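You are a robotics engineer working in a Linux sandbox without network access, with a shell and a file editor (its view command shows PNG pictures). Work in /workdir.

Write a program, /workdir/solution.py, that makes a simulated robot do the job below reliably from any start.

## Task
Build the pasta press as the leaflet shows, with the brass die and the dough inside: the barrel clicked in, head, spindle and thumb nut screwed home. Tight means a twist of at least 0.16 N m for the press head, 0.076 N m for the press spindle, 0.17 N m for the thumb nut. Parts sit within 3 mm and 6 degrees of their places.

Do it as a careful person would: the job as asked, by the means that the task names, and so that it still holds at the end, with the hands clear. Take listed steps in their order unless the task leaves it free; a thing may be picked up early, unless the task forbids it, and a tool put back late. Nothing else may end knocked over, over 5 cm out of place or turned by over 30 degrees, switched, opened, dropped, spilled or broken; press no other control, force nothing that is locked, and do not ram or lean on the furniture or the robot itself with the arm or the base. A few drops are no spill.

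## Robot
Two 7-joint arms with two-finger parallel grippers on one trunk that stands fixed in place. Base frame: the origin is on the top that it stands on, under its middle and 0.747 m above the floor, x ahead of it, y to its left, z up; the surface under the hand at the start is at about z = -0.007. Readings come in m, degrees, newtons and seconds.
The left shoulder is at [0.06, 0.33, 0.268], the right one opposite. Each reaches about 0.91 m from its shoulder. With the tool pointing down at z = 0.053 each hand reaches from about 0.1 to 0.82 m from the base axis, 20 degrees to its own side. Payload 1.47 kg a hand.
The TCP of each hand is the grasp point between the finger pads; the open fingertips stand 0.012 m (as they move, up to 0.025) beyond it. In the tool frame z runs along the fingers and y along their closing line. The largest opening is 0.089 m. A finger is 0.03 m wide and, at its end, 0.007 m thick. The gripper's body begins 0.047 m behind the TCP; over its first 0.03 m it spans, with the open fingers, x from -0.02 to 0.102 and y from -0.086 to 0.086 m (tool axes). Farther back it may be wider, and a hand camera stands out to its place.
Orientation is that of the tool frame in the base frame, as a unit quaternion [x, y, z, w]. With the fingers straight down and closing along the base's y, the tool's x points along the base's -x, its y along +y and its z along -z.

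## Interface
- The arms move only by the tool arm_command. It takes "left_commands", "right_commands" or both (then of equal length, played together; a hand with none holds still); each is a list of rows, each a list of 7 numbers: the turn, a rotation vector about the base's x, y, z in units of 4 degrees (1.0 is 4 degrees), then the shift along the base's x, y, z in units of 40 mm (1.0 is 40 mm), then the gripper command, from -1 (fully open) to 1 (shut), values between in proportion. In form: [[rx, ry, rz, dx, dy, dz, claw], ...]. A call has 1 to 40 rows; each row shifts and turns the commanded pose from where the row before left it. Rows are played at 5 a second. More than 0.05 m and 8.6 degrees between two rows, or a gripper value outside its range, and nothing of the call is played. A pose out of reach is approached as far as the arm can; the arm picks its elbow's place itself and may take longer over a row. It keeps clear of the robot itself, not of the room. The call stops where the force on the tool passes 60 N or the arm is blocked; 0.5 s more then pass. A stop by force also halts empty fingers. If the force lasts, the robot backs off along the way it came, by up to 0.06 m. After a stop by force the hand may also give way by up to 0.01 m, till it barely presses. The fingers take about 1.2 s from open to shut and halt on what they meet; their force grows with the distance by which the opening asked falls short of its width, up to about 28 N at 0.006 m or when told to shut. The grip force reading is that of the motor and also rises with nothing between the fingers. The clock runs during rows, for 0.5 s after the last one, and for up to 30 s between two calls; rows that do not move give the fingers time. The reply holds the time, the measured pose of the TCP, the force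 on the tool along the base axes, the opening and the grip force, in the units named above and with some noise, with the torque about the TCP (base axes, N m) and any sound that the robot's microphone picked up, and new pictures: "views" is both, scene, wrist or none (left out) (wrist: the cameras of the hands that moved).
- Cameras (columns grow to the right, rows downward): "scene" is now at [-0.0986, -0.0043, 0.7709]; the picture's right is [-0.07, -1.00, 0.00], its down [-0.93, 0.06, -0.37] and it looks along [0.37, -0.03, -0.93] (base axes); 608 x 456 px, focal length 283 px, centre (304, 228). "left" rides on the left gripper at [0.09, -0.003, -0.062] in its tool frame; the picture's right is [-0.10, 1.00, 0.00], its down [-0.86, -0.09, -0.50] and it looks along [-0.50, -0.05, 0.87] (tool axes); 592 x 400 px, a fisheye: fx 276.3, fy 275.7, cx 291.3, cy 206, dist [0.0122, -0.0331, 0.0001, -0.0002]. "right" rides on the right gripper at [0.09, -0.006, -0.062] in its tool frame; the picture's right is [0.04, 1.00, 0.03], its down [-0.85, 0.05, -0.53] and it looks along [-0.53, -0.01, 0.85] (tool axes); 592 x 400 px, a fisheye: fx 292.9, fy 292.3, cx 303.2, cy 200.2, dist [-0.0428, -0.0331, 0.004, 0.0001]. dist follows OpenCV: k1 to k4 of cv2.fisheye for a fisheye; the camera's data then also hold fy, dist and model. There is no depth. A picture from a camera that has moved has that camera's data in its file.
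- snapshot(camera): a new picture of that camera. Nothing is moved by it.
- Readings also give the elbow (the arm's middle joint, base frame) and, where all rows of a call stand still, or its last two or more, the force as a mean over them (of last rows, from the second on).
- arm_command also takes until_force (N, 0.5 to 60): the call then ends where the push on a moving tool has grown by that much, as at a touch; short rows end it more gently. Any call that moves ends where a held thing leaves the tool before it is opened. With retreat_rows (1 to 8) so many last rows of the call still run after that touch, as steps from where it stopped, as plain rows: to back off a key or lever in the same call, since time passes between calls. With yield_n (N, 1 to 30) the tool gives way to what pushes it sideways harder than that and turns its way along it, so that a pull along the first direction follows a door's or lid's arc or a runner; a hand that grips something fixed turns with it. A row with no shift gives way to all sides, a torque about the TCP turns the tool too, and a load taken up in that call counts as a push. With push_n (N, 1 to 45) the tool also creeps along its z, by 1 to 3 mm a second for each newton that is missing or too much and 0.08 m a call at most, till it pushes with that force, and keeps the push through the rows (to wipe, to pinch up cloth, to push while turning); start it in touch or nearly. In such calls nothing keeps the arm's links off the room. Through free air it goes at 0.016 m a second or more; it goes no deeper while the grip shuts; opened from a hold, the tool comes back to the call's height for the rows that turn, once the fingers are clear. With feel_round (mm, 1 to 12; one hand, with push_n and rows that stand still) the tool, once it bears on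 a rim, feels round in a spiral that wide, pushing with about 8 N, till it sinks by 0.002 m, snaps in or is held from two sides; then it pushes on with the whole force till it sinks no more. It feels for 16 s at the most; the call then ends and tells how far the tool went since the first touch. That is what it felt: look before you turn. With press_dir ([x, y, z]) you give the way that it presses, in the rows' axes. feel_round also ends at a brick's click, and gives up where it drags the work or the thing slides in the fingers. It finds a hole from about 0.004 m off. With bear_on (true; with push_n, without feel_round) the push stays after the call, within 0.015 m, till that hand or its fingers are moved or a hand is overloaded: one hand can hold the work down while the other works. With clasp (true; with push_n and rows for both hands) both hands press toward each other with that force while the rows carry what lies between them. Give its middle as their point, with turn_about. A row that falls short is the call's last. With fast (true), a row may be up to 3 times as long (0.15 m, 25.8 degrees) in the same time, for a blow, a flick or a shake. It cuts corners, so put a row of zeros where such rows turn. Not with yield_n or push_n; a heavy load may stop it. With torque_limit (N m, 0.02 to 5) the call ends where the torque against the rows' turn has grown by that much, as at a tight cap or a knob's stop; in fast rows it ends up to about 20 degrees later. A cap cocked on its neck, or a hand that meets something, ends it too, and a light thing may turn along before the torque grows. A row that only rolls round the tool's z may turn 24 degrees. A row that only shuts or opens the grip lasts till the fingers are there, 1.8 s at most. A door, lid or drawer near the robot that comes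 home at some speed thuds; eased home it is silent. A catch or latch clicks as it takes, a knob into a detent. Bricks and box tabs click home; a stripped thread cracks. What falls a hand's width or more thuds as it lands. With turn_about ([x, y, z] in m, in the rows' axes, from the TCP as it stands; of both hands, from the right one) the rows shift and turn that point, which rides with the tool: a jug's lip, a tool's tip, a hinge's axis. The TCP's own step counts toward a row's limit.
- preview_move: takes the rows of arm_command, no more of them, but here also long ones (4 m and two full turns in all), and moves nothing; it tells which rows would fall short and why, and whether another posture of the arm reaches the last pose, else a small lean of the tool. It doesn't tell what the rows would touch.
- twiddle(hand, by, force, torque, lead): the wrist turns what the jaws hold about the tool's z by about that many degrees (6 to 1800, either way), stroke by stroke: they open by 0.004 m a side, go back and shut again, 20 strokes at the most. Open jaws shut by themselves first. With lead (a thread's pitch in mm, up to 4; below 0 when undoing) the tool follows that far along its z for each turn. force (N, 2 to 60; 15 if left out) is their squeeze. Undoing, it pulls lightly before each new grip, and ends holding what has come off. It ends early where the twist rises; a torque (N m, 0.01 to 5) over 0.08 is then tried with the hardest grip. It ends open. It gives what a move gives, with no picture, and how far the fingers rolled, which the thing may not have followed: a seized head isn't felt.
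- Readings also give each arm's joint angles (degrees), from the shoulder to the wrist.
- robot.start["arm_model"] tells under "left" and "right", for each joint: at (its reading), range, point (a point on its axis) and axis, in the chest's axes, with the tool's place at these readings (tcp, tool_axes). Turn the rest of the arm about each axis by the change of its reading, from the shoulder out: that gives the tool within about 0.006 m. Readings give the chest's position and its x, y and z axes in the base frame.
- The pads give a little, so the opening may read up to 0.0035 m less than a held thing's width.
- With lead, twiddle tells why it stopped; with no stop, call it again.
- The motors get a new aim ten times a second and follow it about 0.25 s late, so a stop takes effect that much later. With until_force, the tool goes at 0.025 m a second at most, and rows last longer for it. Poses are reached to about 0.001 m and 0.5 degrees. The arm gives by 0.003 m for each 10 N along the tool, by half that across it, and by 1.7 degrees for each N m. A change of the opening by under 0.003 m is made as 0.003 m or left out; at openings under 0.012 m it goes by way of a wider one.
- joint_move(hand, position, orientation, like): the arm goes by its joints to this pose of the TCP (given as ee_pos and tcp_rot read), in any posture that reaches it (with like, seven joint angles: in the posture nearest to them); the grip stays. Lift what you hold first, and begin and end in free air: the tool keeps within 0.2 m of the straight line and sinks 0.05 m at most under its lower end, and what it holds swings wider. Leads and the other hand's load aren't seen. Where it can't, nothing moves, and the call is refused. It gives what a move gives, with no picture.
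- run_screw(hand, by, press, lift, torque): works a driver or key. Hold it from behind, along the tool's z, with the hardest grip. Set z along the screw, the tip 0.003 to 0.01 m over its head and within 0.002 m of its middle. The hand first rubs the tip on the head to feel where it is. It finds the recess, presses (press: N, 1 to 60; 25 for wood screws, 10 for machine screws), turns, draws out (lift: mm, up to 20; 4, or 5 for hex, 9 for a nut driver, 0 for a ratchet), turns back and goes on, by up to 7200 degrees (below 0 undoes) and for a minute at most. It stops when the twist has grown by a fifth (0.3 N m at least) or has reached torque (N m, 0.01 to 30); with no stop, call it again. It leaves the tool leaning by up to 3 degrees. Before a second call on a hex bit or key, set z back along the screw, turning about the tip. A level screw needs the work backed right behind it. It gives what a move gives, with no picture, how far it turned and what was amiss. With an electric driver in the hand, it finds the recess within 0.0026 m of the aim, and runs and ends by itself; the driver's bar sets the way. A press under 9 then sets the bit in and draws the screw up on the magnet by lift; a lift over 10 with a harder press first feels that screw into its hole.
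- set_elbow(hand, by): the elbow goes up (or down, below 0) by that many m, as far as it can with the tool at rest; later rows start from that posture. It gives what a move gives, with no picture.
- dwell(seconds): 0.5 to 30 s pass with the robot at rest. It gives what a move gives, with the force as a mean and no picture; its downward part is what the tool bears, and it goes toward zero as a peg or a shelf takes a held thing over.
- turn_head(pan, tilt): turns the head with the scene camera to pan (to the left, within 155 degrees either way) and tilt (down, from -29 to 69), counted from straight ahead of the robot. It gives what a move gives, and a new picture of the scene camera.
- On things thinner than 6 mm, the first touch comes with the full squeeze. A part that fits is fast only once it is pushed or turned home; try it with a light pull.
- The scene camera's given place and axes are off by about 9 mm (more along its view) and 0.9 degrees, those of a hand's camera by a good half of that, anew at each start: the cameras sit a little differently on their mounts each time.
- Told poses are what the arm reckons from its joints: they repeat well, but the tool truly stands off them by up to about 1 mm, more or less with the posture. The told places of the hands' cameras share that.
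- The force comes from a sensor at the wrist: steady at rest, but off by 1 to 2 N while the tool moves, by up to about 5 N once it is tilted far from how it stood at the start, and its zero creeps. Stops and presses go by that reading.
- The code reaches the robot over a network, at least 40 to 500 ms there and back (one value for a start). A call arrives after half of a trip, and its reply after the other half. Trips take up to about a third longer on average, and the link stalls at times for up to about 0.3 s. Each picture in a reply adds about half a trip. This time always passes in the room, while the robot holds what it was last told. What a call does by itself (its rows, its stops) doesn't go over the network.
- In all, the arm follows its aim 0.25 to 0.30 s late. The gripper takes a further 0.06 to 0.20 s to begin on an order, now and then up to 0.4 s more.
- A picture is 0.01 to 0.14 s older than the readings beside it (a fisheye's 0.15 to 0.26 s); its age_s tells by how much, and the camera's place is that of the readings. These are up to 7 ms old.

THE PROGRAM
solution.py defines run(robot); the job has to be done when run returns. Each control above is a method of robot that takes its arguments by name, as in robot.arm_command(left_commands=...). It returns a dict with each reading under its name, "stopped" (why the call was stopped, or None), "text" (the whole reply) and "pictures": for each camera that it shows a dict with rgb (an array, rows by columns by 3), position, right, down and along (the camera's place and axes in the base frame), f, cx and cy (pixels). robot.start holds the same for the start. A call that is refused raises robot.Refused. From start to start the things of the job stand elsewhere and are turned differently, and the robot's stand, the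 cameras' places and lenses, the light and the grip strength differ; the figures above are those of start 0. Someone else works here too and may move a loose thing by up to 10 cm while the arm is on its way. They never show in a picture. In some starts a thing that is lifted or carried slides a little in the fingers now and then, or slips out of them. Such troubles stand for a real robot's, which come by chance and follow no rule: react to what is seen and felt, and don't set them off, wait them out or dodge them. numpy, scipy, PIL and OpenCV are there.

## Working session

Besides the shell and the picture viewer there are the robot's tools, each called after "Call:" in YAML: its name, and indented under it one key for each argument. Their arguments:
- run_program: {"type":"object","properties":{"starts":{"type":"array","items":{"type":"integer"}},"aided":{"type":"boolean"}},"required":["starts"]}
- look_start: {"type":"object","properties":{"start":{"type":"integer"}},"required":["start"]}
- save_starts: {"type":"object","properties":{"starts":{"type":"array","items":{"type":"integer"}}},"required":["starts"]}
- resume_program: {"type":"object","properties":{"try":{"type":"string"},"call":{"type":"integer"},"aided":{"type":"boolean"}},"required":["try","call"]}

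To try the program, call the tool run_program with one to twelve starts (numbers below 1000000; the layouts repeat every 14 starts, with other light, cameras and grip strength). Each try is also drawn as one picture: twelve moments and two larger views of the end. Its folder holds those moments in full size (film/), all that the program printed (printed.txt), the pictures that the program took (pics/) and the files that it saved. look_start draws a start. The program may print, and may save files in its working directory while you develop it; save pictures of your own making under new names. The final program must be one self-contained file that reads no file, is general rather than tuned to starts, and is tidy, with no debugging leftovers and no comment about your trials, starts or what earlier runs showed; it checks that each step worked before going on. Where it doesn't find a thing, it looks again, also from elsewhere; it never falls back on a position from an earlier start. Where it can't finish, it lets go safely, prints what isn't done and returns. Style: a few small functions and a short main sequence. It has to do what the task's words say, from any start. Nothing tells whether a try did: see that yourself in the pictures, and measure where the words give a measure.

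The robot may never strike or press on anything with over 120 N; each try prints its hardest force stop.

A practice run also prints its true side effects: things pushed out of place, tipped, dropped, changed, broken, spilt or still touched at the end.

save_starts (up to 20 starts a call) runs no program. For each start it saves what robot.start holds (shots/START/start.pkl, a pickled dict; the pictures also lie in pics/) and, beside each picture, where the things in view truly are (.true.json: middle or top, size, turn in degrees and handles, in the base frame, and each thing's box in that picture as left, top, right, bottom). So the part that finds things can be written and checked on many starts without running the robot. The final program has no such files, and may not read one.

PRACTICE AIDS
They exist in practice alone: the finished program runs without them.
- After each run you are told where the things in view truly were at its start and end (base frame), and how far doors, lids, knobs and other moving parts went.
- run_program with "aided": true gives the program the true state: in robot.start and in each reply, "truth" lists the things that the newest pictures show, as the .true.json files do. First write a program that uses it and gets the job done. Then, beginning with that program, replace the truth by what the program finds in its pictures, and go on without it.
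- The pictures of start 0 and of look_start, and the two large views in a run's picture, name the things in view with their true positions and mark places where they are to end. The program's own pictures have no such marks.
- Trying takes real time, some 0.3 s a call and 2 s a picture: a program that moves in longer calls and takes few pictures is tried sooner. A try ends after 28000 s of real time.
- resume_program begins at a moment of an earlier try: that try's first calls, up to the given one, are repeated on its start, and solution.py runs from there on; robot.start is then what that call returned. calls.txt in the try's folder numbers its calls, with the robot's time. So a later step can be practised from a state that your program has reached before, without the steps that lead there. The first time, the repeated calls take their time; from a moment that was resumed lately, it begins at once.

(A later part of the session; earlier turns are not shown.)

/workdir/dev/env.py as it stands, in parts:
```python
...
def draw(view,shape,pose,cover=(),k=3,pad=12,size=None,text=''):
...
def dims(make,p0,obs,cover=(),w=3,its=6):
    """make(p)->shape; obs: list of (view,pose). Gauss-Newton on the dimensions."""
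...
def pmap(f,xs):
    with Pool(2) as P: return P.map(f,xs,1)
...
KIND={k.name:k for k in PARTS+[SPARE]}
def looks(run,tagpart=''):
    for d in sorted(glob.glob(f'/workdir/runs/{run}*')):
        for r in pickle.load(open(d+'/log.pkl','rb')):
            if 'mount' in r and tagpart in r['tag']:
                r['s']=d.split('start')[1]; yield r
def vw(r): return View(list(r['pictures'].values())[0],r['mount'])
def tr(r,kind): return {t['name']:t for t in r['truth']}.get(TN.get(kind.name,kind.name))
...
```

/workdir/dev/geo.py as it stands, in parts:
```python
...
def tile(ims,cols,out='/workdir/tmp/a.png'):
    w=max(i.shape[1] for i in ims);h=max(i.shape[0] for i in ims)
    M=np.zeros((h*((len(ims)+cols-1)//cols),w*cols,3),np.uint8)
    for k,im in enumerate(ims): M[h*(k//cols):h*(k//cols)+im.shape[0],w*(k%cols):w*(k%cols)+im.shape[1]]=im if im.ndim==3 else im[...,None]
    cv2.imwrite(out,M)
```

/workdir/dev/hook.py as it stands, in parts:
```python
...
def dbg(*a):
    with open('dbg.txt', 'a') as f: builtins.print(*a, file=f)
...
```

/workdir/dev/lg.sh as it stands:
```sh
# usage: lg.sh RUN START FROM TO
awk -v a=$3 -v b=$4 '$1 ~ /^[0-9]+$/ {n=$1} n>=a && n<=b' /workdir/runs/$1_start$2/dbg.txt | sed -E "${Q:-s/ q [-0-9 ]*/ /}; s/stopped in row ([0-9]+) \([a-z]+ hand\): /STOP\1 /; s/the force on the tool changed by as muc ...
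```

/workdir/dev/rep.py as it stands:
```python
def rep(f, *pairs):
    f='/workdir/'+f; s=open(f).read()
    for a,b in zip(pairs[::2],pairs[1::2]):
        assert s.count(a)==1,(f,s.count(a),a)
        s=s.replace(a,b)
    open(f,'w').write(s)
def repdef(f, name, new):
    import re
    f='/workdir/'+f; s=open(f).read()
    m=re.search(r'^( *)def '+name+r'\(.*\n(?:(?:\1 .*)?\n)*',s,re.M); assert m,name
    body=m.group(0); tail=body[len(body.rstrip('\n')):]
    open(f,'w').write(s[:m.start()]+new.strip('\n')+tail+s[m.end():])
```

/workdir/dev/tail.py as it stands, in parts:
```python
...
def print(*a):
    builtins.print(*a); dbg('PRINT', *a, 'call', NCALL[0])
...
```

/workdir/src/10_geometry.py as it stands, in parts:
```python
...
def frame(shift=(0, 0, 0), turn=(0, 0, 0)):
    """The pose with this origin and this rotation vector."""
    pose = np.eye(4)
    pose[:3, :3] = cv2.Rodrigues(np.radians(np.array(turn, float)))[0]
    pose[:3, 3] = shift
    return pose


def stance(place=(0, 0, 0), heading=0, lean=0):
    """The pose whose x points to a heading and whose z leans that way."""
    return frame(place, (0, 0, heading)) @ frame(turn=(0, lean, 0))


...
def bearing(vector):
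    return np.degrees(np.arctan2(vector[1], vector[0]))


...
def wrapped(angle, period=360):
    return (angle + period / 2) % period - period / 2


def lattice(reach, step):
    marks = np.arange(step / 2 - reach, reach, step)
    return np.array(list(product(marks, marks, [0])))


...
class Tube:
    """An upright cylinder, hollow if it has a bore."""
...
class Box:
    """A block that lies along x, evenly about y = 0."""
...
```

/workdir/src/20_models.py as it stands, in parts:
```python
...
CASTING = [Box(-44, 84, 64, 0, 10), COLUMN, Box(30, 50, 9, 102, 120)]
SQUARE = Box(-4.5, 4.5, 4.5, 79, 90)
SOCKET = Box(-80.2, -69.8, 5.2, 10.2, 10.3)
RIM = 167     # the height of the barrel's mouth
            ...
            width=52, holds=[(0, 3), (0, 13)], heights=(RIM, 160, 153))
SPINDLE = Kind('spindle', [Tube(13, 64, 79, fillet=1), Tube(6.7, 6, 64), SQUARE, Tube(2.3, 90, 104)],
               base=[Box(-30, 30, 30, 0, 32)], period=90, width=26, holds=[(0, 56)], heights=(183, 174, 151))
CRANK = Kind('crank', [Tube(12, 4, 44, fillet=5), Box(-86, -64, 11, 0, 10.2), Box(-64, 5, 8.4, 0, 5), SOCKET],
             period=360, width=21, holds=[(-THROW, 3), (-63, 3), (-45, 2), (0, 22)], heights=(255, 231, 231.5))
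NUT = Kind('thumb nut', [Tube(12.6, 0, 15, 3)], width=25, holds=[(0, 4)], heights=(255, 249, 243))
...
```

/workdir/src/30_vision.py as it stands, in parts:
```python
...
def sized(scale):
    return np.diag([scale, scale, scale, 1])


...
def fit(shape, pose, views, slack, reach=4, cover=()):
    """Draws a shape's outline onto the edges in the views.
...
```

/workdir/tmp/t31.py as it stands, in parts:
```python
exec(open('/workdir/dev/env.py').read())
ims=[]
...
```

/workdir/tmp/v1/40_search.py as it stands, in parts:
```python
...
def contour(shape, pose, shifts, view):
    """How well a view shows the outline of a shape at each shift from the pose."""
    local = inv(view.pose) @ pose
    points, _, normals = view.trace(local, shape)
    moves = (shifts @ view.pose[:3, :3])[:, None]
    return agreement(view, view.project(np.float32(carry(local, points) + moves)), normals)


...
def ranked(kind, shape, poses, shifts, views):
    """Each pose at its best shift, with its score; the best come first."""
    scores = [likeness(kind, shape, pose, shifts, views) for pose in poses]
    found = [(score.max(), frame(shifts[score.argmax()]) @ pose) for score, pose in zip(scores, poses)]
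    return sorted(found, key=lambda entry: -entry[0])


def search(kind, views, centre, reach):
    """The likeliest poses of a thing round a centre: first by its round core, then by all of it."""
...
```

View /workdir/tmp/a.png

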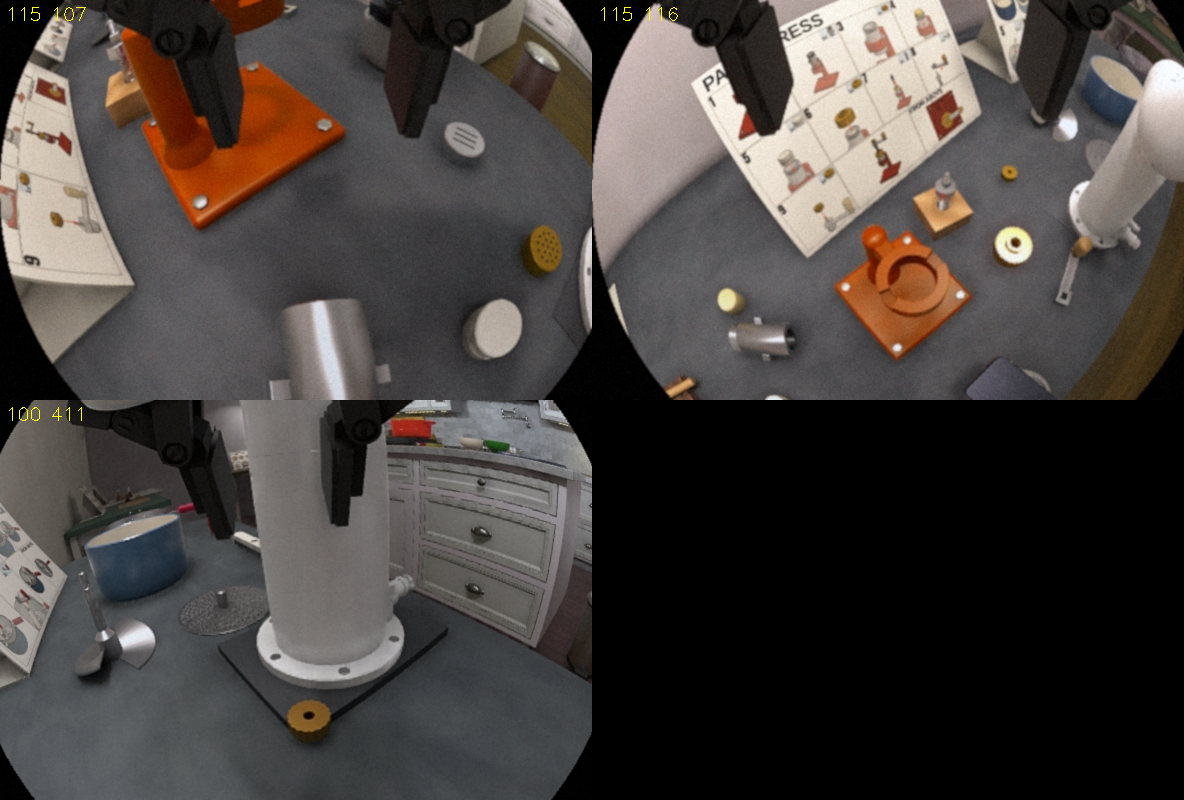

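```bash
cd /workdir && n=$(grep -n "no hand gets" runs/031_start100/dbg.txt | head -1 | cut -d: -f1); sed -n "$((n-14)),${n}p" runs/031_start100/dbg.txt | sed 's/ F [-0-9. ]*w/ w/' | cut -c1-260; grep -c PREVIEW runs/031_*/dbg.txt | tr '\n' ' '; echo; sh dev/lg.sh 031 105 385 480 | grep -v "PREVIEW" | cut -c1-100 | awk '/swing/{printf "%s ", $3 $5 $6 $8 $9; next}{print}' | cut -c1-1500
```

```text
449 fetch/approach/can_move PREVIEW left hand would fall short: row 1, 2, 3, 4, 5, 6, 7, 8 (row 1: the arm would meet the other arm; short by 0.032 m and 0.0 degrees; no clear posture reaches the last pose from here; it does with the tool turned by [-14.0, -4.
450 approach/travel/swing l t1147 (125.6 -276.0 320.4 h56.2 t31.9) w0.0 22.6 q 78 6 -3 99 29 54 118 
451 fetch/approach/can_move PREVIEW left hand would fall short: row 1, 2, 3, 4, 5, 6, 7, 8 (row 1: the arm would meet the other arm; short by 0.026 m and 0.0 degrees; another posture of the arm reaches the last pose)
452 approach/travel/swing l t1153 (123.5 -274.5 319.8 h-143.4 t-40.1) w0.0 22.1 q 68 12 1 92 41 67 -87 
453 fetch/approach/can_move PREVIEW left hand would fall short: row 1, 2, 3, 4, 5, 6, 7, 8 (row 1: the arm would meet the other arm; short by 0.027 m and 0.0 degrees; no clear posture reaches the last pose from here; it does with the tool turned by [-9.0, -7.0
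454 approach/travel/swing l t1157 (124.7 -277.1 319.9 h-124.0 t-39.9) w0.0 22.9 q 72 4 2 105 40 49 -70 
455 fetch/approach/can_move PREVIEW left hand would fall short: row 1, 2, 3, 4, 5, 6, 7, 8 (row 1: the arm would meet the other arm; short by 0.024 m and 0.0 degrees; another posture of the arm reaches the last pose)
456 approach/travel/swing l t1163 (127.8 -274.1 319.5 h76.2 t15.9) w0.0 22.8 q 81 12 0 87 6 65 155 
457 fetch/approach/can_move PREVIEW left hand would fall short: row 1, 2, 3, 4, 5, 6, 7, 8 (row 1: the arm would meet the other arm; short by 0.022 m and 0.0 degrees; no clear posture reaches the last pose from here; it does with the tool turned by [3.0, 14.0,
458 approach/travel/swing l t1176 (123.9 -276.2 319.7 h-133.8 t-56.3) w0.0 22.7 q 69 6 -1 108 64 57 -99 like 77 6 -10 108 65 58 -99 
459 fetch/approach/can_move PREVIEW left hand would fall short: row 1, 2, 3, 4, 5, 6, 7, 8 (row 1: the arm would meet the other arm; short by 0.021 m and 0.0 degrees; another posture of the arm reaches the last pose)
460 approach/travel/swing l t1178 (122.3 -272.6 319.7 h-164.3 t-47.8) w0.0 23.0 q 68 26 -5 74 49 90 -105 
461 fetch/approach/can_move PREVIEW left hand would fall short: row 1, 2, 3, 4, 5, 6, 7, 8 (row 1: the arm would meet the other arm; short by 0.023 m and 0.0 degrees; another posture of the arm reaches the last pose)
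462 approach/travel/swing REFUSED it found no way there; nothing moved
   TROUBLE in fetch no hand gets there call 462 TRUE 130 -268 z-8..8 yaw -107 tilt 0
runs/031_start100/dbg.txt:59 runs/031_start104/dbg.txt:4 runs/031_start105/dbg.txt:5 runs/031_start107/dbg.txt:0 runs/031_start109/dbg.txt:5 runs/031_start111/dbg.txt:1 runs/031_start112/dbg.txt:1 runs/031_start115/dbg.txt:0 runs/031_start120/dbg.txt:0 runs/031_start127/dbg.txt:0 runs/031_start145/dbg.txt:0 runs/031_start150/dbg.txt:0 
385 rise/move r t930 (205.1 -24.6 320.0 h69.6 t-0.1) F 0.42 -0.48 -1.66 w26.0 27.6 
r(205.5-23.4h61.2t0.5)    held spindle (206.1 -23.5 261.5 h31.0 t0.3) TRUE 206 -23 z266..369 yaw -44 tilt 0
389 enter/move r t934 (205.8 -24.0 272.6 h52.9 t-0.3) F 0.49 0.3 -1.86 w26.0 28.4 
   held spindle (206.2 -23.1 214.3 h22.6 t-0.4) TRUE 206 -23 z219..322 yaw -52 tilt 0
391 enter/move r t938 (205.8 -23.0 257.3 h53.4 t0.3) F 0.44 0.08 -1.71 w26.0 28.2 
392 enter/feel r t941 (205.2 -24.3 239.2 h53.0 t0.4) F -1.4 -1.4 -0.6 w26.0 28.3 STOP11 force
393 holds_fast/feel r t943 (205.4 -24.1 240.8 h53.0 t0.3) F 0.56 0.25 -2.3 w26.0 28.0 
394 holds_fast/feel r t946 (205.3 -24.0 248.3 h53.0 t0.3) F 0.56 -0.13 -1.93 w26.0 28.3 
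PULL spindle False
395 enter/rest r t964 (205.2 -24.0 238.9 h52.1 t0.3) F 0.42 0.22 2.69 w26.0 27.7 went [0.0001, 0.000
396 enter/feel r t966 (205.2 -24.0 238.9 h52.1 t0.3) F -2.66 -3.74 5.87 w26.0 28.2 
397 holds_fast/feel r t967 (205.2 -24.0 238.9 h52.1 t0.3) F -2.5 -2.93 3.96 w26.0 27.5 
398 holds_fast/feel r t969 (205.3 -24.2 239.0 h52.1 t0.5) F 0.2 0.6 -1.4 w26.0 27.6 STOP7 force
PULL spindle True
399 grip/rest r t971 (206.4 -24.1 239.2 h52.1 t0.5) F 0.34 0.19 -0.33 w40.3 0.0 
400 let_go/move r t973 (206.3 -24.2 284.0 h52.1 t0.5) F 0.74 0.03 -0.17 w40.3 0.0 
401 rise/move r t975 (206.2 -24.1 319.9 h52.1 t0.5) F 0.92 -0.18 -0.1 w40.3 0.1 
r(206.3-23.5h64.5t0.3) 404 grip/rest r t978 (206.1 -23.6 319.7 h64.4 t0.3) F 0.51 0.11 -0.17 w40.3 0.1 
405 lower/move r t979 (206.1 -23.0 288.7 h64.4 t-0.3) F 0.6 0.25 -0.4 w40.3 0.0 
406 lower/feel r t983 (205.6 -23.1 238.0 h64.9 t-0.3) F 0.54 0.24 -0.46 w40.3 0.0 
407 grip/rest r t985 (205.5 -23.1 238.1 h64.9 t-0.2) F 0.52 0.28 -0.31 w26.8 27.7 
408 grip/rest r t986 (205.5 -23.1 238.1 h64.9 t-0.2) F 0.55 0.28 -0.4 w40.8 0.1 
409 screw_spindle/screw r t1051 (206.2 -22.9 221.1 h-145.6 t0.6) F 0.83 0.05 -0.82 w40.8 0.0 fingers
410 screw_spindle/screw r t1087 (205.5 -23.4 217.1 h17.9 t-0.4) F 0.49 0.45 -0.13 w40.3 0.1 fingers 
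411 grip/rest r t1088 (205.5 -23.4 217.1 h17.9 t-0.4) F 0.53 0.45 -0.16 w54.3 0.2 
412 let_go/move r t1090 (205.7 -23.1 262.0 h17.8 t-0.4) F 0.42 -0.18 -0.14 w54.3 0.0 
413 rise/move r t1092 (205.5 -23.6 320.1 h17.8 t-0.4) F 0.47 -0.27 -0.15 w54.3 0.0 
r(205.7-23.0h64.5t0.2) 416 grip/rest r t1096 (205.9 -23.1 319.6 h64.4 t0.2) F 0.65 -0.15 -0.27 w0.0 20.7 
417 probe/move r t1098 (206.0 -23.4 304.8 h64.4 t0.2) F 0.64 0.05 -0.66 w0.0 20.5 
418 probe/feel r t1100 (206.4 -23.2 273.0 h64.9 t-0.4) F 0.65 0.37 -0.38 w0.0 20.8 
419 probe/feel r t1103 (206.2 -23.2 264.5 h64.4 t-0.2) F 0.3 0.3 0.2 w0.0 22.1 STOP12 force
PROBE spindle 0.2
420 grip/rest r t1106 (205.8 -23.2 264.3 h64.4 t-0.2) F 0.36 0.21 -0.52 w88.9 0.1 
421 rise/move r t1108 (205.7 -23.2 319.8 h64.4 t-0.2) F 0.62 0.26 -0.18 w88.9 0.0 
r(206.4-23.3h4.6t0.1) 424 tour/move r t1112 (205.5 -23.3 320.0 h4.7 t0.1) F 0.63 0.13 -0.4 w88.9 0.1 
r(206.4-23.3h64.7t-0.2) 428 tour/move r t1117 (205.3 -23.2 319.1 h64.4 t0.2) F 0.51 0.47 -0.18 w88.9 0.1 
429 tour/move r t1119 (206.0 -23.0 320.1 h64.5 t-0.6) F 0.6 0.19 -0.55 w88.9 0.1 
r(205.7-23.2h124.5t-0.2) 433 tour/move r t1124 (205.8 -23.3 319.8 h124.5 t0.3) F 0.82 0.06 -0.2 w88.9 0.1 
BEHOLD spindle 0.52
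DONE spindle (205.7 -23.5 155.6 h40.9 t0.0) TRUE 206 -23 z162..265 yaw 33 tilt 0
STEP crank call 434
r(340.1-330.7h-0.1t0.1) l(339.9331.2h19.5t0.2) l(9.7-108.2h-77.2t-0.3) l(9.1-108.0h-77.9t-0.3) l(6.3-87.7h-77.1t8.1) l(5.7-87.4h-79.0t8.1) REFUSEDfoundnothere;nothing REFUSEDfoundnothere;nothing l(5.9-87.1h100.8t-8.2) l(4.7-82.9h102.7t-31.8) l(339.4330.6h-162.8t-0.1) l(339.6330.4h0.2t-0.0) r(340.1-330.1h43.4t-0.0) r(24.6-155.2h152.7t16.1) 453 grip/rest r t1169 (24.4 -155.3 319.9 h152.6 t16.1) F 0.6 -0.12 -0.19 w35.9 0.1 
454 fetch/move r t1172 (24.7 -155.2 130.5 h153.2 t15.9) F 0.38 0.73 -0.58 w35.9 0.1 
   sight crank (22.0 -153.6 -2.5 h-76.4 t0.0) TRUE 12 -116 z-3..45 yaw -76 tilt 0 like 0.65
456 lower/move r t1175 (24.7 -155.1 129.7 h153.6 t15.7) F 0.38 0.68 -0.05 w35.9 0.1 
457 lower/feel r t1179 (25.2 -155.5 53.1 h153.7 t16.4) F 0.34 0.25 -0.16 w35.9 0.0 
   sight crank (22.2 -153.5 -2.5 h-76.5 t0.0) TRUE 12 -116 z-3..45 yaw -76 tilt 0 like 0.59
459 lower/move r t1182 (25.9 -155.8 52.8 h153.2 t15.9) F 0.43 0.14 -0.09 w35.9 0.1 
460 lower/feel r t1185 (25.3 -154.9 22.7 h153.6 t15.8) F 0.66 0.48 0.06 w35.9 0.1 
   sight crank (22.1 -153.5 -2.4 h-76.6 t0.0) TRUE 12 -116 z-3..45 yaw -76 tilt 0 like 0.53
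462 grip/rest r t1189 (25.3 -154.9 22.7 h153.6 t15.8) F 0.78 0.34 0.37 w24.7 27.8 
463 fetch/move r t1191 (25.1 -154.7 57.4 h153.6 t15.8) F 0.81 0.02 -1.49 w24.7 28.0 
464 rise/move r t1194 (24.8 -155.0 320.0 h153.6 t15.8) F 0.52 -0.08 -1.32 w24.7 28.2 
   TROUBLE in enter it has to be set down and taken anew call 464 TRUE 12 -116 z-3..45 yaw -76 tilt 
PRINT crank: it has to be set down and taken anew call 464
r(39.6-159.1h135.4t-15.7) r(39.1-159.2h45.0t15.8) 468 free_hand/move r t1204 (39.0 -159.3 132.4 h45.2 t15.6) F 0.44 0.23 -2.13 w24.7 28.0 
469 free_hand/feel r t1210 (39.1 -159.4 29.2 h44.7 t15.8) F 0.49 -0.05 -1.35 w24.7 27.8 
470 free_hand/feel r t1212 (38.8 -158.9 22.5 h44.7 t15.8) F 0.3 0.2 -0.4 w24.7 28.3 STOP11 force
471 grip/rest r t1214 (38.9 -158.9 22.5 h45.2 t15.8) F 0.31 0.49 -0.3 w38.7 0.1 
472 let_go/move r t1216 (39.6 -159.1 67.6 h45.2 t15.7) F 0.45 -0.18 0.11 w38.7 0.0 
473 rise/move r t1221 (39.0 -159.0 319.6 h45.1 t16.1) F 0.11 -0.14 0.13 w38.7 0.2 
r(340.1-330.5h-40.7t0.2) r(340.0-329.6h0.1t-0.1) l(119.8-164.3h-5.0t-0.1) l(120.1-164.2h174.7t-0.3) l(339.6330.8h0.1t-0.3) 
```

```bash
cd /workdir && sh dev/lg.sh 031 127 266 300 | cut -c1-190; echo ...;  sh dev/lg.sh 031 127 345 378 | cut -c1-160
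```

```text
266 rise/move l t613 (599.9 458.7 320.2 h6.5 t-0.4) F 0.42 -0.46 -0.93 w24.0 27.6 
   held spindle (600.1 459.0 267.4 h-163.3 t0.1) TRUE 600 458 z274..367 yaw 17 tilt 0
268 travel/swing l t617 (500.6 348.9 319.9 h32.5 t-0.4) F 0.3 -0.1 -1.1 w24.0 28.3 
   held spindle (501.0 349.6 267.0 h-137.4 t0.1) TRUE 501 349 z273..366 yaw 43 tilt 0
271 enter/move l t620 (500.8 349.4 243.2 h32.4 t-0.4) F 0.43 -0.16 -1.4 w24.0 28.2 
   held spindle (501.1 349.7 190.6 h-137.4 t0.1) TRUE 501 349 z197..290 yaw 43 tilt 0
273 enter/move l t624 (500.5 349.4 227.5 h32.4 t-0.4) F 0.25 0.05 -1.3 w24.0 28.2 
274 enter/feel l t626 (500.6 349.6 215.4 h32.4 t-0.3) F -0.3 -0.1 0.1 w24.0 27.7 STOP8 force
275 holds_fast/feel l t627 (500.8 349.3 217.5 h32.4 t-0.3) F 0.66 -0.02 -2.22 w24.0 27.7 
276 holds_fast/feel l t630 (501.1 349.1 224.9 h32.4 t-0.4) F 0.44 -0.24 -1.09 w24.0 28.1 
PULL spindle False
277 enter/rest l t648 (500.4 349.5 215.5 h31.9 t-0.4) F 0.46 0.13 2.95 w24.0 28.0 went [-0.0002, -0.0002, 0.0]
278 enter/feel l t650 (500.4 349.7 215.5 h32.0 t-0.6) F 2.3 2.1 0.4 w24.0 28.1 STOP3 force
279 holds_fast/feel l t651 (499.9 348.6 216.6 h32.0 t-1.0) F 4.32 3.26 -2.36 w24.0 28.2 
280 holds_fast/feel l t654 (499.5 346.4 224.7 h31.9 t-0.5) F 0.44 -0.22 -0.99 w24.0 28.1 
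PULL spindle False
281 enter/feel l t656 (499.6 347.0 258.8 h31.9 t-0.5) F 0.22 -0.18 -1.09 w24.0 28.1 
   held spindle (499.8 347.4 206.0 h-137.9 t0.2) TRUE 500 347 z212..305 yaw 42 tilt 0
283 rise/move l t660 (499.5 346.8 320.4 h31.9 t-0.5) F 0.01 -0.28 -0.75 w24.0 27.8 
284 travel/swing l t661 (500.6 349.6 319.6 h32.4 t-0.5) F 0.3 -0.4 -0.7 w24.0 27.9 
   held spindle (500.8 349.9 266.9 h-137.4 t0.2) TRUE 501 349 z273..366 yaw 43 tilt 0
287 enter/move l t664 (500.8 349.0 243.0 h36.5 t0.4) F 0.77 -0.22 -1.04 w24.0 28.2 
   held spindle (500.6 349.2 190.4 h-133.4 t-0.4) TRUE 501 349 z196..290 yaw 47 tilt 0
289 enter/move l t667 (500.7 349.5 227.8 h36.4 t-0.5) F 0.24 -0.14 -0.89 w24.0 27.9 
290 enter/feel l t670 (500.6 349.5 215.6 h36.5 t-0.3) F 0.3 -0.1 0.3 w24.0 27.9 STOP8 force
291 holds_fast/feel l t671 (500.8 349.6 217.5 h36.4 t-0.5) F 0.76 -0.22 -2.02 w24.0 27.6 
292 holds_fast/feel l t674 (500.2 349.7 225.3 h36.4 t-0.5) F 0.41 0.04 -1.14 w24.0 27.2 
PULL spindle False
293 enter/rest l t692 (500.4 349.4 215.7 h35.7 t-0.3) F 1.33 -0.29 3.12 w24.0 27.8 went [-0.0002, 0.0001, 0.0]
294 enter/feel l t693 (500.5 349.4 215.7 h35.6 t-0.2) F 0.3 -0.5 0.5 w24.0 28.0 STOP2 force
295 holds_fast/feel l t695 (500.5 349.7 217.7 h35.7 t-0.2) F 2.12 -0.25 -2.81 w24.0 27.8 
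296 holds_fast/feel l t698 (500.2 349.0 225.0 h35.7 t-0.1) F 0.33 -0.24 -1.04 w24.0 27.8 
PULL spindle False
297 enter/feel l t700 (499.9 348.9 259.0 h35.7 t-0.1) F 0.38 -0.15 -0.99 w24.0 27.7 
   held spindle (500.0 348.9 206.1 h-134.1 t-0.3) TRUE 500 349 z212..305 yaw 47 tilt 0
299 rise/move l t704 (500.0 348.6 319.9 h35.7 t-0.1) F 0.16 0.1 -0.67 w24.0 27.8 
300 travel/swing l t705 (500.9 349.2 319.8 h32.2 t-0.2) F 0.3 -0.4 -1.1 w24.0 27.5 
...
345 enter/feel l t807 (499.0 348.8 259.6 h24.1 t2.0) F 0.38 -0.24 -0.98 w23.6 27.8 
   TROUBLE in enter it did not go in call 345 TRUE 501 349 z195..289 yaw 36 tilt 1
PRINT spindle: it did not go in call 345
346 rise/move l t814 (499.1 348.6 320.0 h24.1 t2.0) F 0.32 -0.28 -0.71 w23.6 28.3 
347 travel/swing l t815 (424.0 125.6 319.7 h-45.1 t-0.3) F 0.7 -0.1 -1.2 w23.6 27.6 
349 free_hand/move l t818 (424.1 126.7 147.5 h-45.0 t-0.3) F 0.63 -0.24 -1.54 w23.6 27.7 
350 free_hand/feel l t823 (423.7 126.6 44.8 h-45.0 t-0.2) F 0.36 -0.37 -1.04 w23.6 27.6 
351 free_hand/feel l t825 (424.0 126.6 39.1 h-45.0 t-0.3) F 0.1 -0.7 0.4 w23.6 27.4 STOP10 force
352 grip/rest l t827 (423.9 126.5 39.1 h-45.0 t-0.3) F 0.26 -0.48 0.06 w37.6 0.0 
353 let_go/move l t829 (423.6 126.7 83.2 h-45.0 t-0.3) F 0.16 -0.32 -0.02 w37.6 0.0 
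354 rise/move l t833 (424.0 126.6 320.8 h-45.0 t-0.0) F 0.26 -0.24 0.24 w37.6 0.1 
355 travel/swing l t834 (424.6 125.7 319.6 h-45.0 t-0.0) F 0.4 -0.3 0.1 w37.6 0.0 
357 grip/rest l t835 (424.6 125.8 319.7 h-45.0 t-0.0) F 0.46 -0.23 -0.04 w37.6 0.0 
358 fetch/move l t838 (424.2 125.9 130.4 h-45.0 t-0.0) F 0.4 -0.24 -0.06 w37.6 0.0 
   sight spindle (425.9 125.0 -15.3 h146.4 t-0.2) TRUE 427 125 z-9..85 yaw -31 tilt 0 like 0.45
360 lower/move l t840 (426.5 125.3 130.3 h-43.4 t0.0) F 0.17 -0.22 0.15 w37.6 0.0 
361 lower/feel l t843 (425.6 125.5 94.0 h-43.4 t0.0) F 0.54 -0.21 0.08 w37.6 0.1 
   sight spindle (425.8 125.3 -15.5 h148.2 t-0.2) TRUE 427 125 z-9..85 yaw -31 tilt 0 like 0.55
363 lower/move l t846 (425.7 125.4 94.0 h-41.9 t0.0) F 0.52 -0.34 -0.16 w37.6 0.0 
364 lower/feel l t849 (425.2 124.8 39.4 h-41.9 t0.0) F 0.61 -0.45 0.07 w37.6 0.0 
   sight spindle (425.7 125.1 -14.9 h148.1 t-0.2) TRUE 427 125 z-9..85 yaw -31 tilt 0 like 0.61
366 grip/rest l t853 (425.3 124.8 39.5 h-41.9 t0.0) F 0.61 -0.49 0.22 w24.0 27.7 
367 fetch/move l t855 (425.4 125.4 73.7 h-41.9 t0.0) F 0.23 -0.38 -1.0 w24.0 27.7 
368 fetch/move l t856 (425.7 124.5 74.4 h-41.9 t0.0) F 0.31 -0.24 -1.12 w24.0 28.3 
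369 rise/move l t859 (425.2 124.7 321.0 h-41.9 t0.0) F 0.1 0.04 -0.69 w24.0 28.3 
370 rise/move l t860 (425.5 123.9 319.6 h-41.9 t0.0) F 0.55 -0.35 -0.89 w24.0 27.7 
   held spindle (425.6 123.8 265.3 h148.1 t-0.2) TRUE 426 123 z272..365 yaw -31 tilt 0
372 travel/swing l t864 (501.2 350.5 320.2 h2.4 t-0.5) F 0.2 -0.3 -0.9 w24.0 27.6 
   held spindle (501.1 349.4 265.6 h-167.5 t0.0) TRUE 502 349 z272..365 yaw 13 tilt 0
375 enter/move l t867 (500.6 348.9 244.6 h2.4 t-0.2) F 0.86 -0.11 -1.11 w24.0 28.0 
   held spindle (500.8 349.2 190.5 h-167.5 t0.0) TRUE 501 349 z197..290 yaw 13 tilt 0
377 enter/move l t870 (500.7 349.6 229.4 h2.4 t-0.2) F 0.58 -0.23 -0.99 w24.0 27.9 
378 enter/feel l t873 (500.1 349.6 216.6 h2.4 t-0.2) F 0.3 0.1 0.1 w24.0 28.3 STOP9 force
```

```bash
cd /workdir && cat > tmp/t32.py <<'E'
import re,glob,sys
for d in sorted(glob.glob('/workdir/runs/%s*'%sys.argv[1])):
    cal={}; cur=None; out=[]
    for l in open(d+'/dbg.txt'):
        m=re.match(r'CAL (\w)\w+ \((\S+) (\S+) (\S+) h.* S (\S+)',l)
        if m: cal[m[1]]=[float(x) for x in m.groups()[1:]]
        m=re.match(r'   held ([a-z ]+) \((\S+) (\S+) (\S+) h(\S+) .*yaw (\S+)',l)
        if m: cur=m[1]; hz=float(m[4])-z; yaw=m[6]
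        m=re.match(r'\d+ (\S+) (\w) t\d+ \((\S+) (\S+) (\S+) ',l)
        if m:
            z=float(m[5])
            if m[1].endswith(('enter/feel','enter/rest')) and re.search(sys.argv[2],cur):
                c=cal[m[2]]; h=(z+hz-c[2])/c[3]
                w=re.search(r'touch: \[(\S+), (\S+),',l)
                out.append(('rub(%.1f,%.1f) %.1f'%(float(w[1])*1e3,float(w[2])*1e3,h) if w else 'rub %.1f'%h) if 'rest' in m[1] else ('\n    %s y%s '%(cur,yaw) if yaw else '')+'%.1f'%h); yaw=None
        if l.startswith('PULL') and re.search(sys.argv[2],cur): out.append(l.split()[-1][0])
    print(d[-3:],' '.join(out).replace('\n   ','|'))
E
python3 tmp/t32.py 031 spindle; echo; python3 tmp/t32.py 031 'barrel|die|dough|piston|head|crank|nut' | sed -E 's/ y-?[0-9]+//g; s/brass //g; s/thumb //g'
```

```text
100 | spindle y-64 174.1 F rub(-2.8,-3.2) 174.6 174.6 T
104 | spindle y-83 174.8 F rub(-0.1,0.4) 170.9 170.9 F 213.5 | spindle y-80 174.4 F rub(-0.1,0.1) 171.2 171.2 F 213.8 | spindle y-88 173.5 F rub(-0.5,-0.5) 171.4 171.4 F 213.9 | spindle y-78 174.6 F rub(-0.3,-0.1) 171.4 171.4 F 213.6 | spindle y-94 174.2 F rub(0.1,0.1) 171.3 171.3 T
105 | spindle y-60 174.4 F rub(-1.4,0.9) 174.3 174.3 F 215.3 | spindle y-52 174.0 F rub(0.0,-0.1) 174.2 174.2 F 216.5 | spindle y-60 174.4 F rub(0.0,3.6) 174.1 174.1 F 216.2 | spindle y-38 174.7 F rub(0.0,-0.2) 174.8 174.8 F 216.6 | spindle y-52 175.2 F rub(0.1,0.1) 174.9 174.9 T
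107 | spindle y-30 179.5 F rub(-0.9,-6.7) 180.5 180.5 F 223.0 | spindle y-22 175.7 F rub(0.3,3.1) 149.6 173.5 T
109 | spindle y-57 174.3 F rub(-0.2,-0.2) 171.6 171.6 F 215.6 | spindle y-18 173.8 F rub(0.5,-1.3) 171.9 172.0 F 215.8 | spindle y-27 174.5 F rub(-1.3,-3.1) 172.8 172.8 F 218.0 | spindle y-16 175.1 F rub(-1.5,-6.9) 175.4 175.4 F 219.0 | spindle y-30 174.1 F rub(-2.0,-3.8) 173.4 173.4 F 217.7 | spindle y-28 173.2 F rub(0.0,-0.5) 173.1 173.1 F 217.5 | spindle y-23 173.1 F rub(-0.1,-0.2) 173.3 173.3 F 217.8 | spindle y-32 173.2 F rub(-2.8,-0.9) 173.5 173.6 F 215.9 | spindle y-15 175.3 F rub(-1.0,-1.0) 173.5 173.5 T
111 
112 | spindle y-91 180.2 F rub(-0.9,-0.8) 180.2 180.3 F 221.8 | spindle y-88 180.2 F rub(0.0,-0.3) 180.2 180.2 T
115 
120 
127 | spindle y43 180.4 F rub(-0.2,-0.2) 180.5 180.5 F 225.9 | spindle y47 180.6 F rub(-0.2,0.1) 180.7 180.7 F 226.1 | spindle y40 180.5 F rub(-0.3,0.0) 180.5 180.5 F 226.3 | spindle y51 180.6 F rub(-0.3,0.0) 180.5 180.5 F 225.9 | spindle y36 180.8 F rub(-1.0,1.1) 181.0 181.1 F 226.7 | spindle y13 180.1 F rub(-0.3,-0.1) 180.3 180.3 F 225.6 | spindle y17 180.1 F rub(-0.5,0.4) 180.1 180.1 F 225.8 | spindle y10 180.1 F rub(-0.1,0.1) 179.9 179.9 T
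145 | spindle y18 173.8 F rub(-0.1,0.0) 174.1 174.1 F 216.1 | spindle y21 174.3 F rub(-0.2,0.0) 174.2 174.2 T
150 | spindle y74 180.5 F rub(0.0,-0.1) 180.3 180.3 F 221.7 | spindle y78 180.6 F rub(0.0,0.0) 180.6 180.6 F 222.0 | spindle y72 180.6 F rub(0.0,0.0) 180.7 180.7 F 222.1 | spindle y84 180.8 T

100 | barrel 82.3 | die 161.5 | dough 156.7 | piston 164.0 F rub(-0.8,1.1) 156.5 156.5 | head 160.3 | crank 232.2
104 | barrel 82.6 | die 162.0 | dough 156.8 | piston 163.1 | head 159.5 | crank 232.2 | nut 248.5
105 | barrel 82.9 | die 161.6 | dough 156.8 | piston 165.2 F rub(-0.5,0.9) 158.3 160.2 | head 160.6 | crank 240.7 F rub(-0.8,-2.7) 241.6 241.5 F 298.2 | crank 241.1 F rub(-1.1,-3.1) 242.2 241.9 F 299.2 | crank 240.1 F rub(-0.6,-1.7) 231.4 231.4 | nut 249.1
107 | barrel 82.7 | die 161.8 | dough 156.6 | piston 160.7 | head 160.6 | crank 240.9 F rub(-0.2,-1.7) 231.7 231.7 | nut 250.6
109 | barrel 83.7 | die 162.8 | dough 156.9 | piston 163.8 | head 160.0 | crank 232.7 | nut 250.2
111 
112 | barrel 83.6 | die 161.5 | dough 157.3 | piston 164.6 F rub(-2.0,1.0) 162.9 162.9 | head 159.7 | crank 227.8 | nut 249.5
115 
120 
127 | barrel 83.0 | die 162.1 | dough 156.0 | piston 164.9 F rub(0.0,0.0) 156.2 156.9 | head 159.2 | crank 232.7 | nut 248.6
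145 | barrel 83.2 | die 162.3 | dough 157.3 | piston 164.0 F rub(-0.6,0.6) 155.0 155.0 | head 160.7 | crank 242.0 F rub(-0.8,0.1) 232.5 232.4 | nut 249.5
150 | barrel 84.1 | die 164.5 | dough 156.1 | piston 161.4 | head 160.1 | crank 240.9 F rub(-0.1,-1.0) 232.0 232.0 | nut 249.4
```

```bash
cd /workdir && grep "held spindle" runs/031_start107/dbg.txt; grep "held crank" runs/031_start112/dbg.txt runs/031_start107/dbg.txt runs/031_start105/dbg.txt -h | head -12; cat > tmp/t33.py <<'E'
exec(open('/workdir/dev/env.py').read())
ims=[]
for run,n in (('031_start107',379),('031_start112',447),('031_start107',444)):
    R=[r for r in looks(run) if 'held' in r]
    i=[r['n'] for r in R].index(n); r=R[i]; k=KIND[r['kind']]; v=vw(r)
    for H in (r['held'],R[i+1]['held']): ims.append(draw(v,k.shape,r['hand']@H,size=380,pad=25))
    print(tr(r,k))
tile(ims[::2]+ims[1::2],3)
E
python3 tmp/t33.py
```

```text
   held spindle (257.3 -160.5 262.7 h25.9 t0.1) TRUE 257 -160 z269..369 yaw -64 tilt 0
   held spindle (206.1 -11.2 263.3 h59.8 t-0.3) TRUE 206 -11 z269..370 yaw -30 tilt 0
   held spindle (206.1 -11.6 209.2 h59.9 t0.3) TRUE 206 -12 z215..316 yaw -30 tilt 0
   held spindle (203.7 -20.5 225.7 h58.6 t0.4) TRUE 204 -19 z230..334 yaw -26 tilt 7
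   held spindle (208.3 2.5 264.6 h60.5 t-11.7) TRUE 206 -9 z267..371 yaw -25 tilt 7 SLID [14.   0.2  1.6] [  0.  -11.8   1.1] call 379
   held spindle (206.4 -11.0 210.0 h64.0 t-0.2) TRUE 206 -12 z214..317 yaw -22 tilt 4
   held crank (53.4 -239.4 314.7 h-89.8 t0.1) TRUE 54 -200 z314..362 yaw -89 tilt 0
   held crank (222.5 -108.5 315.1 h-77.6 t-0.1) TRUE 214 -70 z314..362 yaw -77 tilt 0
   held crank (223.3 -106.5 280.6 h-76.9 t6.0) TRUE 214 -69 z288..336 yaw -77 tilt 0 SLID [ 3.5 -1.  -7.3] [ 0.1 -6.   0.8] call 447
   held crank (115.4 -224.7 314.5 h-92.4 t0.1) TRUE 117 -185 z315..362 yaw -92 tilt 0
   held crank (210.5 -88.7 312.5 h-86.3 t2.5) TRUE 208 -50 z315..362 yaw -86 tilt 0 SLID [ 0.9  0.1 -2.6] [ 1.2 -2.5  0.1] call 444
   held crank (212.0 -88.0 282.9 h-85.8 t0.2) TRUE 208 -48 z282..333 yaw -86 tilt 3
   held crank (41.8 -156.2 312.0 h175.6 t-0.2) TRUE 80 -159 z312..360 yaw 176 tilt 0
   held crank (264.5 28.6 311.5 h41.2 t0.1) TRUE 236 4 z312..359 yaw 41 tilt 0
   held crank (266.2 27.6 289.1 h40.6 t-0.2) TRUE 237 3 z289..336 yaw 41 tilt 0
   held crank (265.6 24.4 310.5 h39.9 t-1.0) TRUE 236 0 z310..358 yaw 40 tilt 1
   held crank (264.9 28.4 310.8 h40.9 t0.1) TRUE 236 4 z311..359 yaw 41 tilt 0
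   held crank (261.9 31.7 289.7 h44.6 t-0.3) TRUE 235 5 z290..337 yaw 45 tilt 0
{'name': 'press spindle', 'centre': [0.206, -0.009, 0.319], 'size': [0.027, 0.027, 0.101], 'yaw': -25.0, 'tilt': 7, 'foot_top_z': [0.267, 0.371]}
{'name': 'press crank', 'centre': [0.214, -0.069, 0.312], 'size': [0.104, 0.025, 0.048], 'yaw': -77.0, 'tilt': 0, 'foot_top_z': [0.288, 0.336]}
{'name': 'press crank', 'centre': [0.208, -0.05, 0.338], 'size': [0.101, 0.025, 0.046], 'yaw': -86.0, 'tilt': 0, 'foot_top_z': [0.315, 0.362]}
```

View /workdir/tmp/a.png

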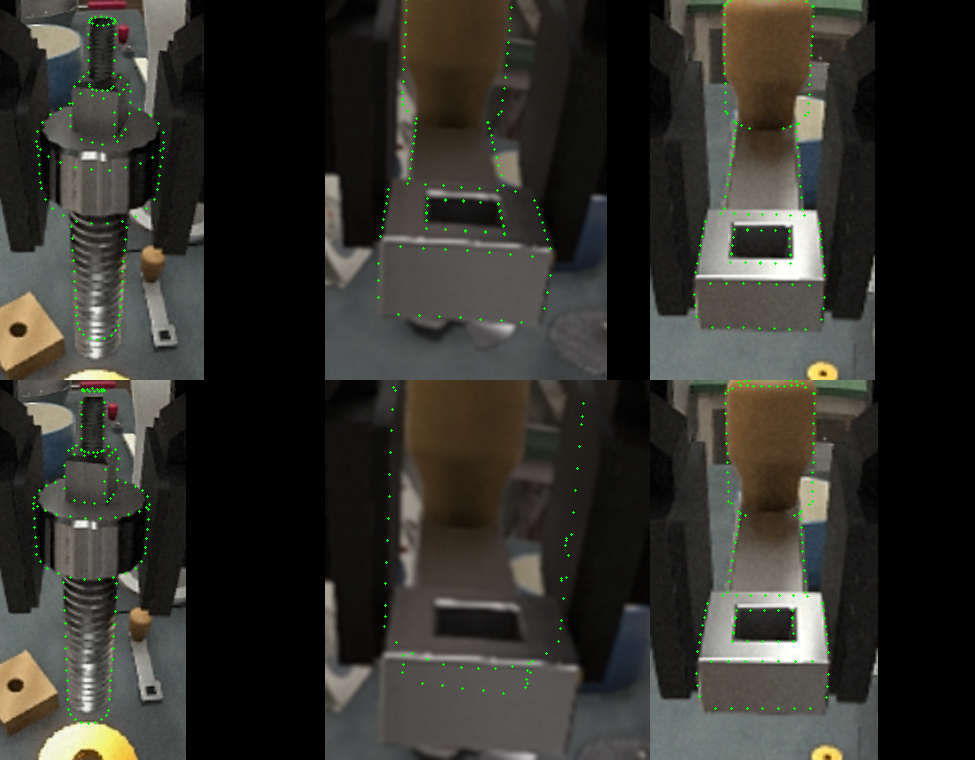

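```bash
cd /workdir && grep -h "DONE spindle" runs/031_*/dbg.txt | awk '{h=substr($6,2); d=(h-$13+3645)%90-45; printf "%.1f ", d}'; echo; cat > tmp/t34.py <<'E'
exec(open('/workdir/dev/env.py').read())
R=[];B={}
for r in looks('031'):
    if 'held' in r: R.append(r)
    elif r['cur']=='spindle' and 'tour' in r['tag']: B.setdefault(r['s'],[]).append(r)
first={}; G=[]
for r in R:
    key=r['s'],r['kind']; first[key]=first.get(key,0)+1
    if first[key]<=3 and tr(r,KIND[r['kind']])['tilt']<=1 and abs((r['hand']@r['held'])[:2,2]).max()<.02: G.append(r)
pickle.dump(G,open('tmp/regards2.pkl','wb')); pickle.dump(B,open('tmp/beholds.pkl','wb'))
ob=lambda n:[(vw(r),r['hand']@r['held']) for r in G if r['kind']==n]
print('crank',dims(lambda p:[Tube(p[0],p[1],p[2],fillet=5),Tube(p[3],5,p[1]+2),Box(p[4],p[5],p[6],0,p[7]),Box(-64,p[8],p[9],0,p[10])],(12,9,44,7.5,-86,-64,11,10.2,5,8.4,5),ob('crank')))
print('spindle',dims(lambda p:[Tube(p[0],p[1],p[2],fillet=1),Tube(p[3],p[4],64),Box(-p[5],p[5],p[5],79,p[6]),Tube(p[7],90,p[8])],(13,64,79,6.7,6,4.5,90,2.3,104),ob('spindle')))
ims=[]
for s,rs in list(B.items())[:6]:
    r=rs[1]; t=tr(r,SPINDLE); P=r['stand']@stance((0,0,151),t['yaw']-bearing(r['stand'][:,0]))
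    ims.append(draw(vw(r),SPINDLE.shape[:1]+SPINDLE.shape[2:],P,size=300,pad=4,text=s))
tile(ims,6)
E
python3 tmp/t34.py
```

```text
2.3 -5.5 7.9 4.0 -6.2 1.5 -5.5 6.8 2.4 
crank [ 12.0138   9.375   43.6952   8.5572 -85.8888 -64.1361  10.6927  10.7784   4.7542   8.1579   4.1897]
spindle [ 12.7128  64.8644  78.8623   6.8546   7.356    4.449   89.6332   2.5614 103.7401]
```

View /workdir/tmp/a.png

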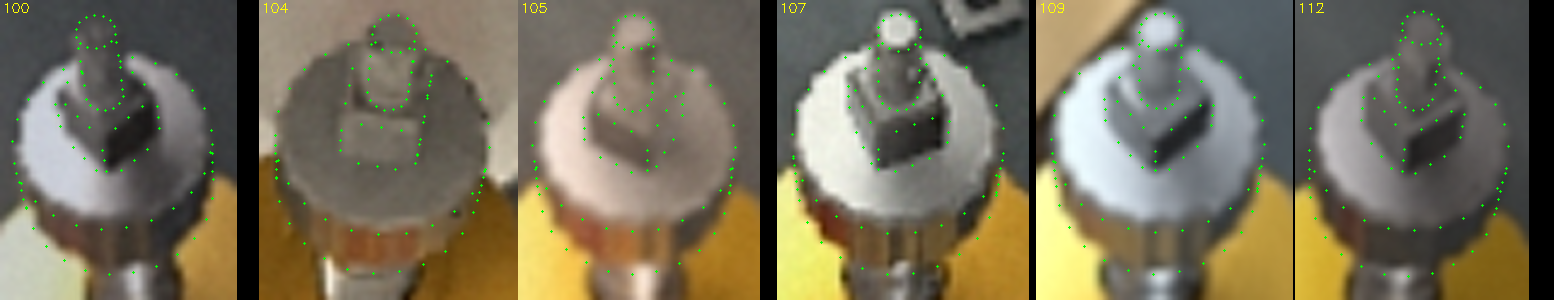

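```bash
cd /workdir
python3 - <<'E'
import sys; sys.path.insert(0,'/workdir/dev')
from rep import *
rep('src/20_models.py',
"[Tube(12, 4, 44, fillet=5), Box(-86, -64, 11, 0, 10.2), Box(-64, 5, 8.4, 0, 5), SOCKET],\n             period=360,",
"[Tube(12, 9.4, 43.8, fillet=5), Tube(8.5, 4, 12), Box(-64, 5, 8.2, 0, 4.5), *HUB],\n             period=360,",
"SOCKET = Box(-80.2, -69.8, 5.2, 10.2, 10.3)","HUB = [Box(-85.9, -64.1, 10.8, 0, 10.5), Box(-80.2, -69.8, 5.2, 10.5, 10.6)]",
"[Tube(13, 64, 79, fillet=1), Tube(6.7, 6, 64), SQUARE, Tube(2.3, 90, 104)]","[Tube(12.8, 64.6, 79, fillet=1), Tube(6.8, 6, 65, fillet=2), SQUARE, Tube(2.5, 89, 104)]",
"SQUARE = Box(-4.5, 4.5, 4.5, 79, 90)","SQUARE = Box(-4.5, 4.5, 4.5, 79, 89.8)")
E
cat > tmp/t35.py <<'E'
exec(open('/workdir/dev/env.py').read())
sets=[]
for run in ('030','031'):
    G={}
    for r in looks(run):
        if r['cur']!='spindle' or not tr(r,SPINDLE): continue
        t=tr(r,SPINDLE); key=(r['s'],'sight' if 'sight' in r['tag'] else 'tour' if 'tour' in r['tag'] else 'screw' if 'screw' in r['tag'] else None,t['yaw'],t['centre'][2])
        if key[1]: G.setdefault(key,[]).append(r)
    sets+=[(run,k,v) for k,v in G.items() if len(v)>=2]
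def f(a):
    run,k,rs=a; r=rs[0]; t=tr(r,SPINDLE); S=norm(r['stand'][:,0]); V=[vw(x) for x in rs]
    base=r['stand']@frame((0,0,151)) if k[1]!='sight' else frame(rs[-1]['seen'][:3,3])@sized(S)
    s,P=ranked(SPINDLE,SPINDLE.shape,[base@stance(heading=h) for h in range(0,90,2)],lattice(2,.5),V)[0]
    e=lambda P: wrapped(bearing(P[:,0])-t['yaw'],90)
    sh=SPINDLE.shape
    P1=fit(sh,P,V,(1,1,1,0,0,10),1)[0]
    P2=fit([SQUARE],P1,V,(.5,.5,.5,0,0,10),1,[sh[0],sh[3]])[0]
    # each view with its own shift
    hs=np.arange(0,90,1); sc=[sum(contour([SQUARE,sh[3]],base@stance(heading=h),lattice(2,.25),v).max() for v in V) for h in hs]
    return k[1]+run,[e(P),e(P1),e(P2),e(base@stance(heading=hs[np.argmax(sc)]))]
O=pmap(f,sets)
for n in sorted({o[0] for o in O}):
    E=np.array([o[1] for o in O if o[0]==n]); print(n,len(E),'mean',E.mean(0).round(1),'rms',np.sqrt((E**2).mean(0)).round(1),'max',abs(E).max(0).round(1))
E
OMP_NUM_THREADS=1 python3 tmp/t35.py
```

```text
screw030 4 mean [-0.8 -0.5 -0.7  0.2] rms [1.6 1.  1.2 2.9] max [3.2 1.9 2.3 4.1]
sight030 5 mean [-0.2  0.6  0.5  1. ] rms [2.6 0.8 0.9 4.3] max [5.  1.3 1.3 7. ]
sight031 11 mean [-0.8 -0.  -0.1 -0.5] rms [3.1 0.8 1.2 3.1] max [6.  1.4 2.7 7. ]
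tour030 4 mean [0.2 0.4 0.3 1. ] rms [2.7 1.2 1.2 3. ] max [4.1 1.9 2.  3.8]
tour031 9 mean [-0.9 -0.8 -0.7  0.8] rms [3.7 1.8 1.7 2.4] max [8.2 3.6 3.6 5. ]
```

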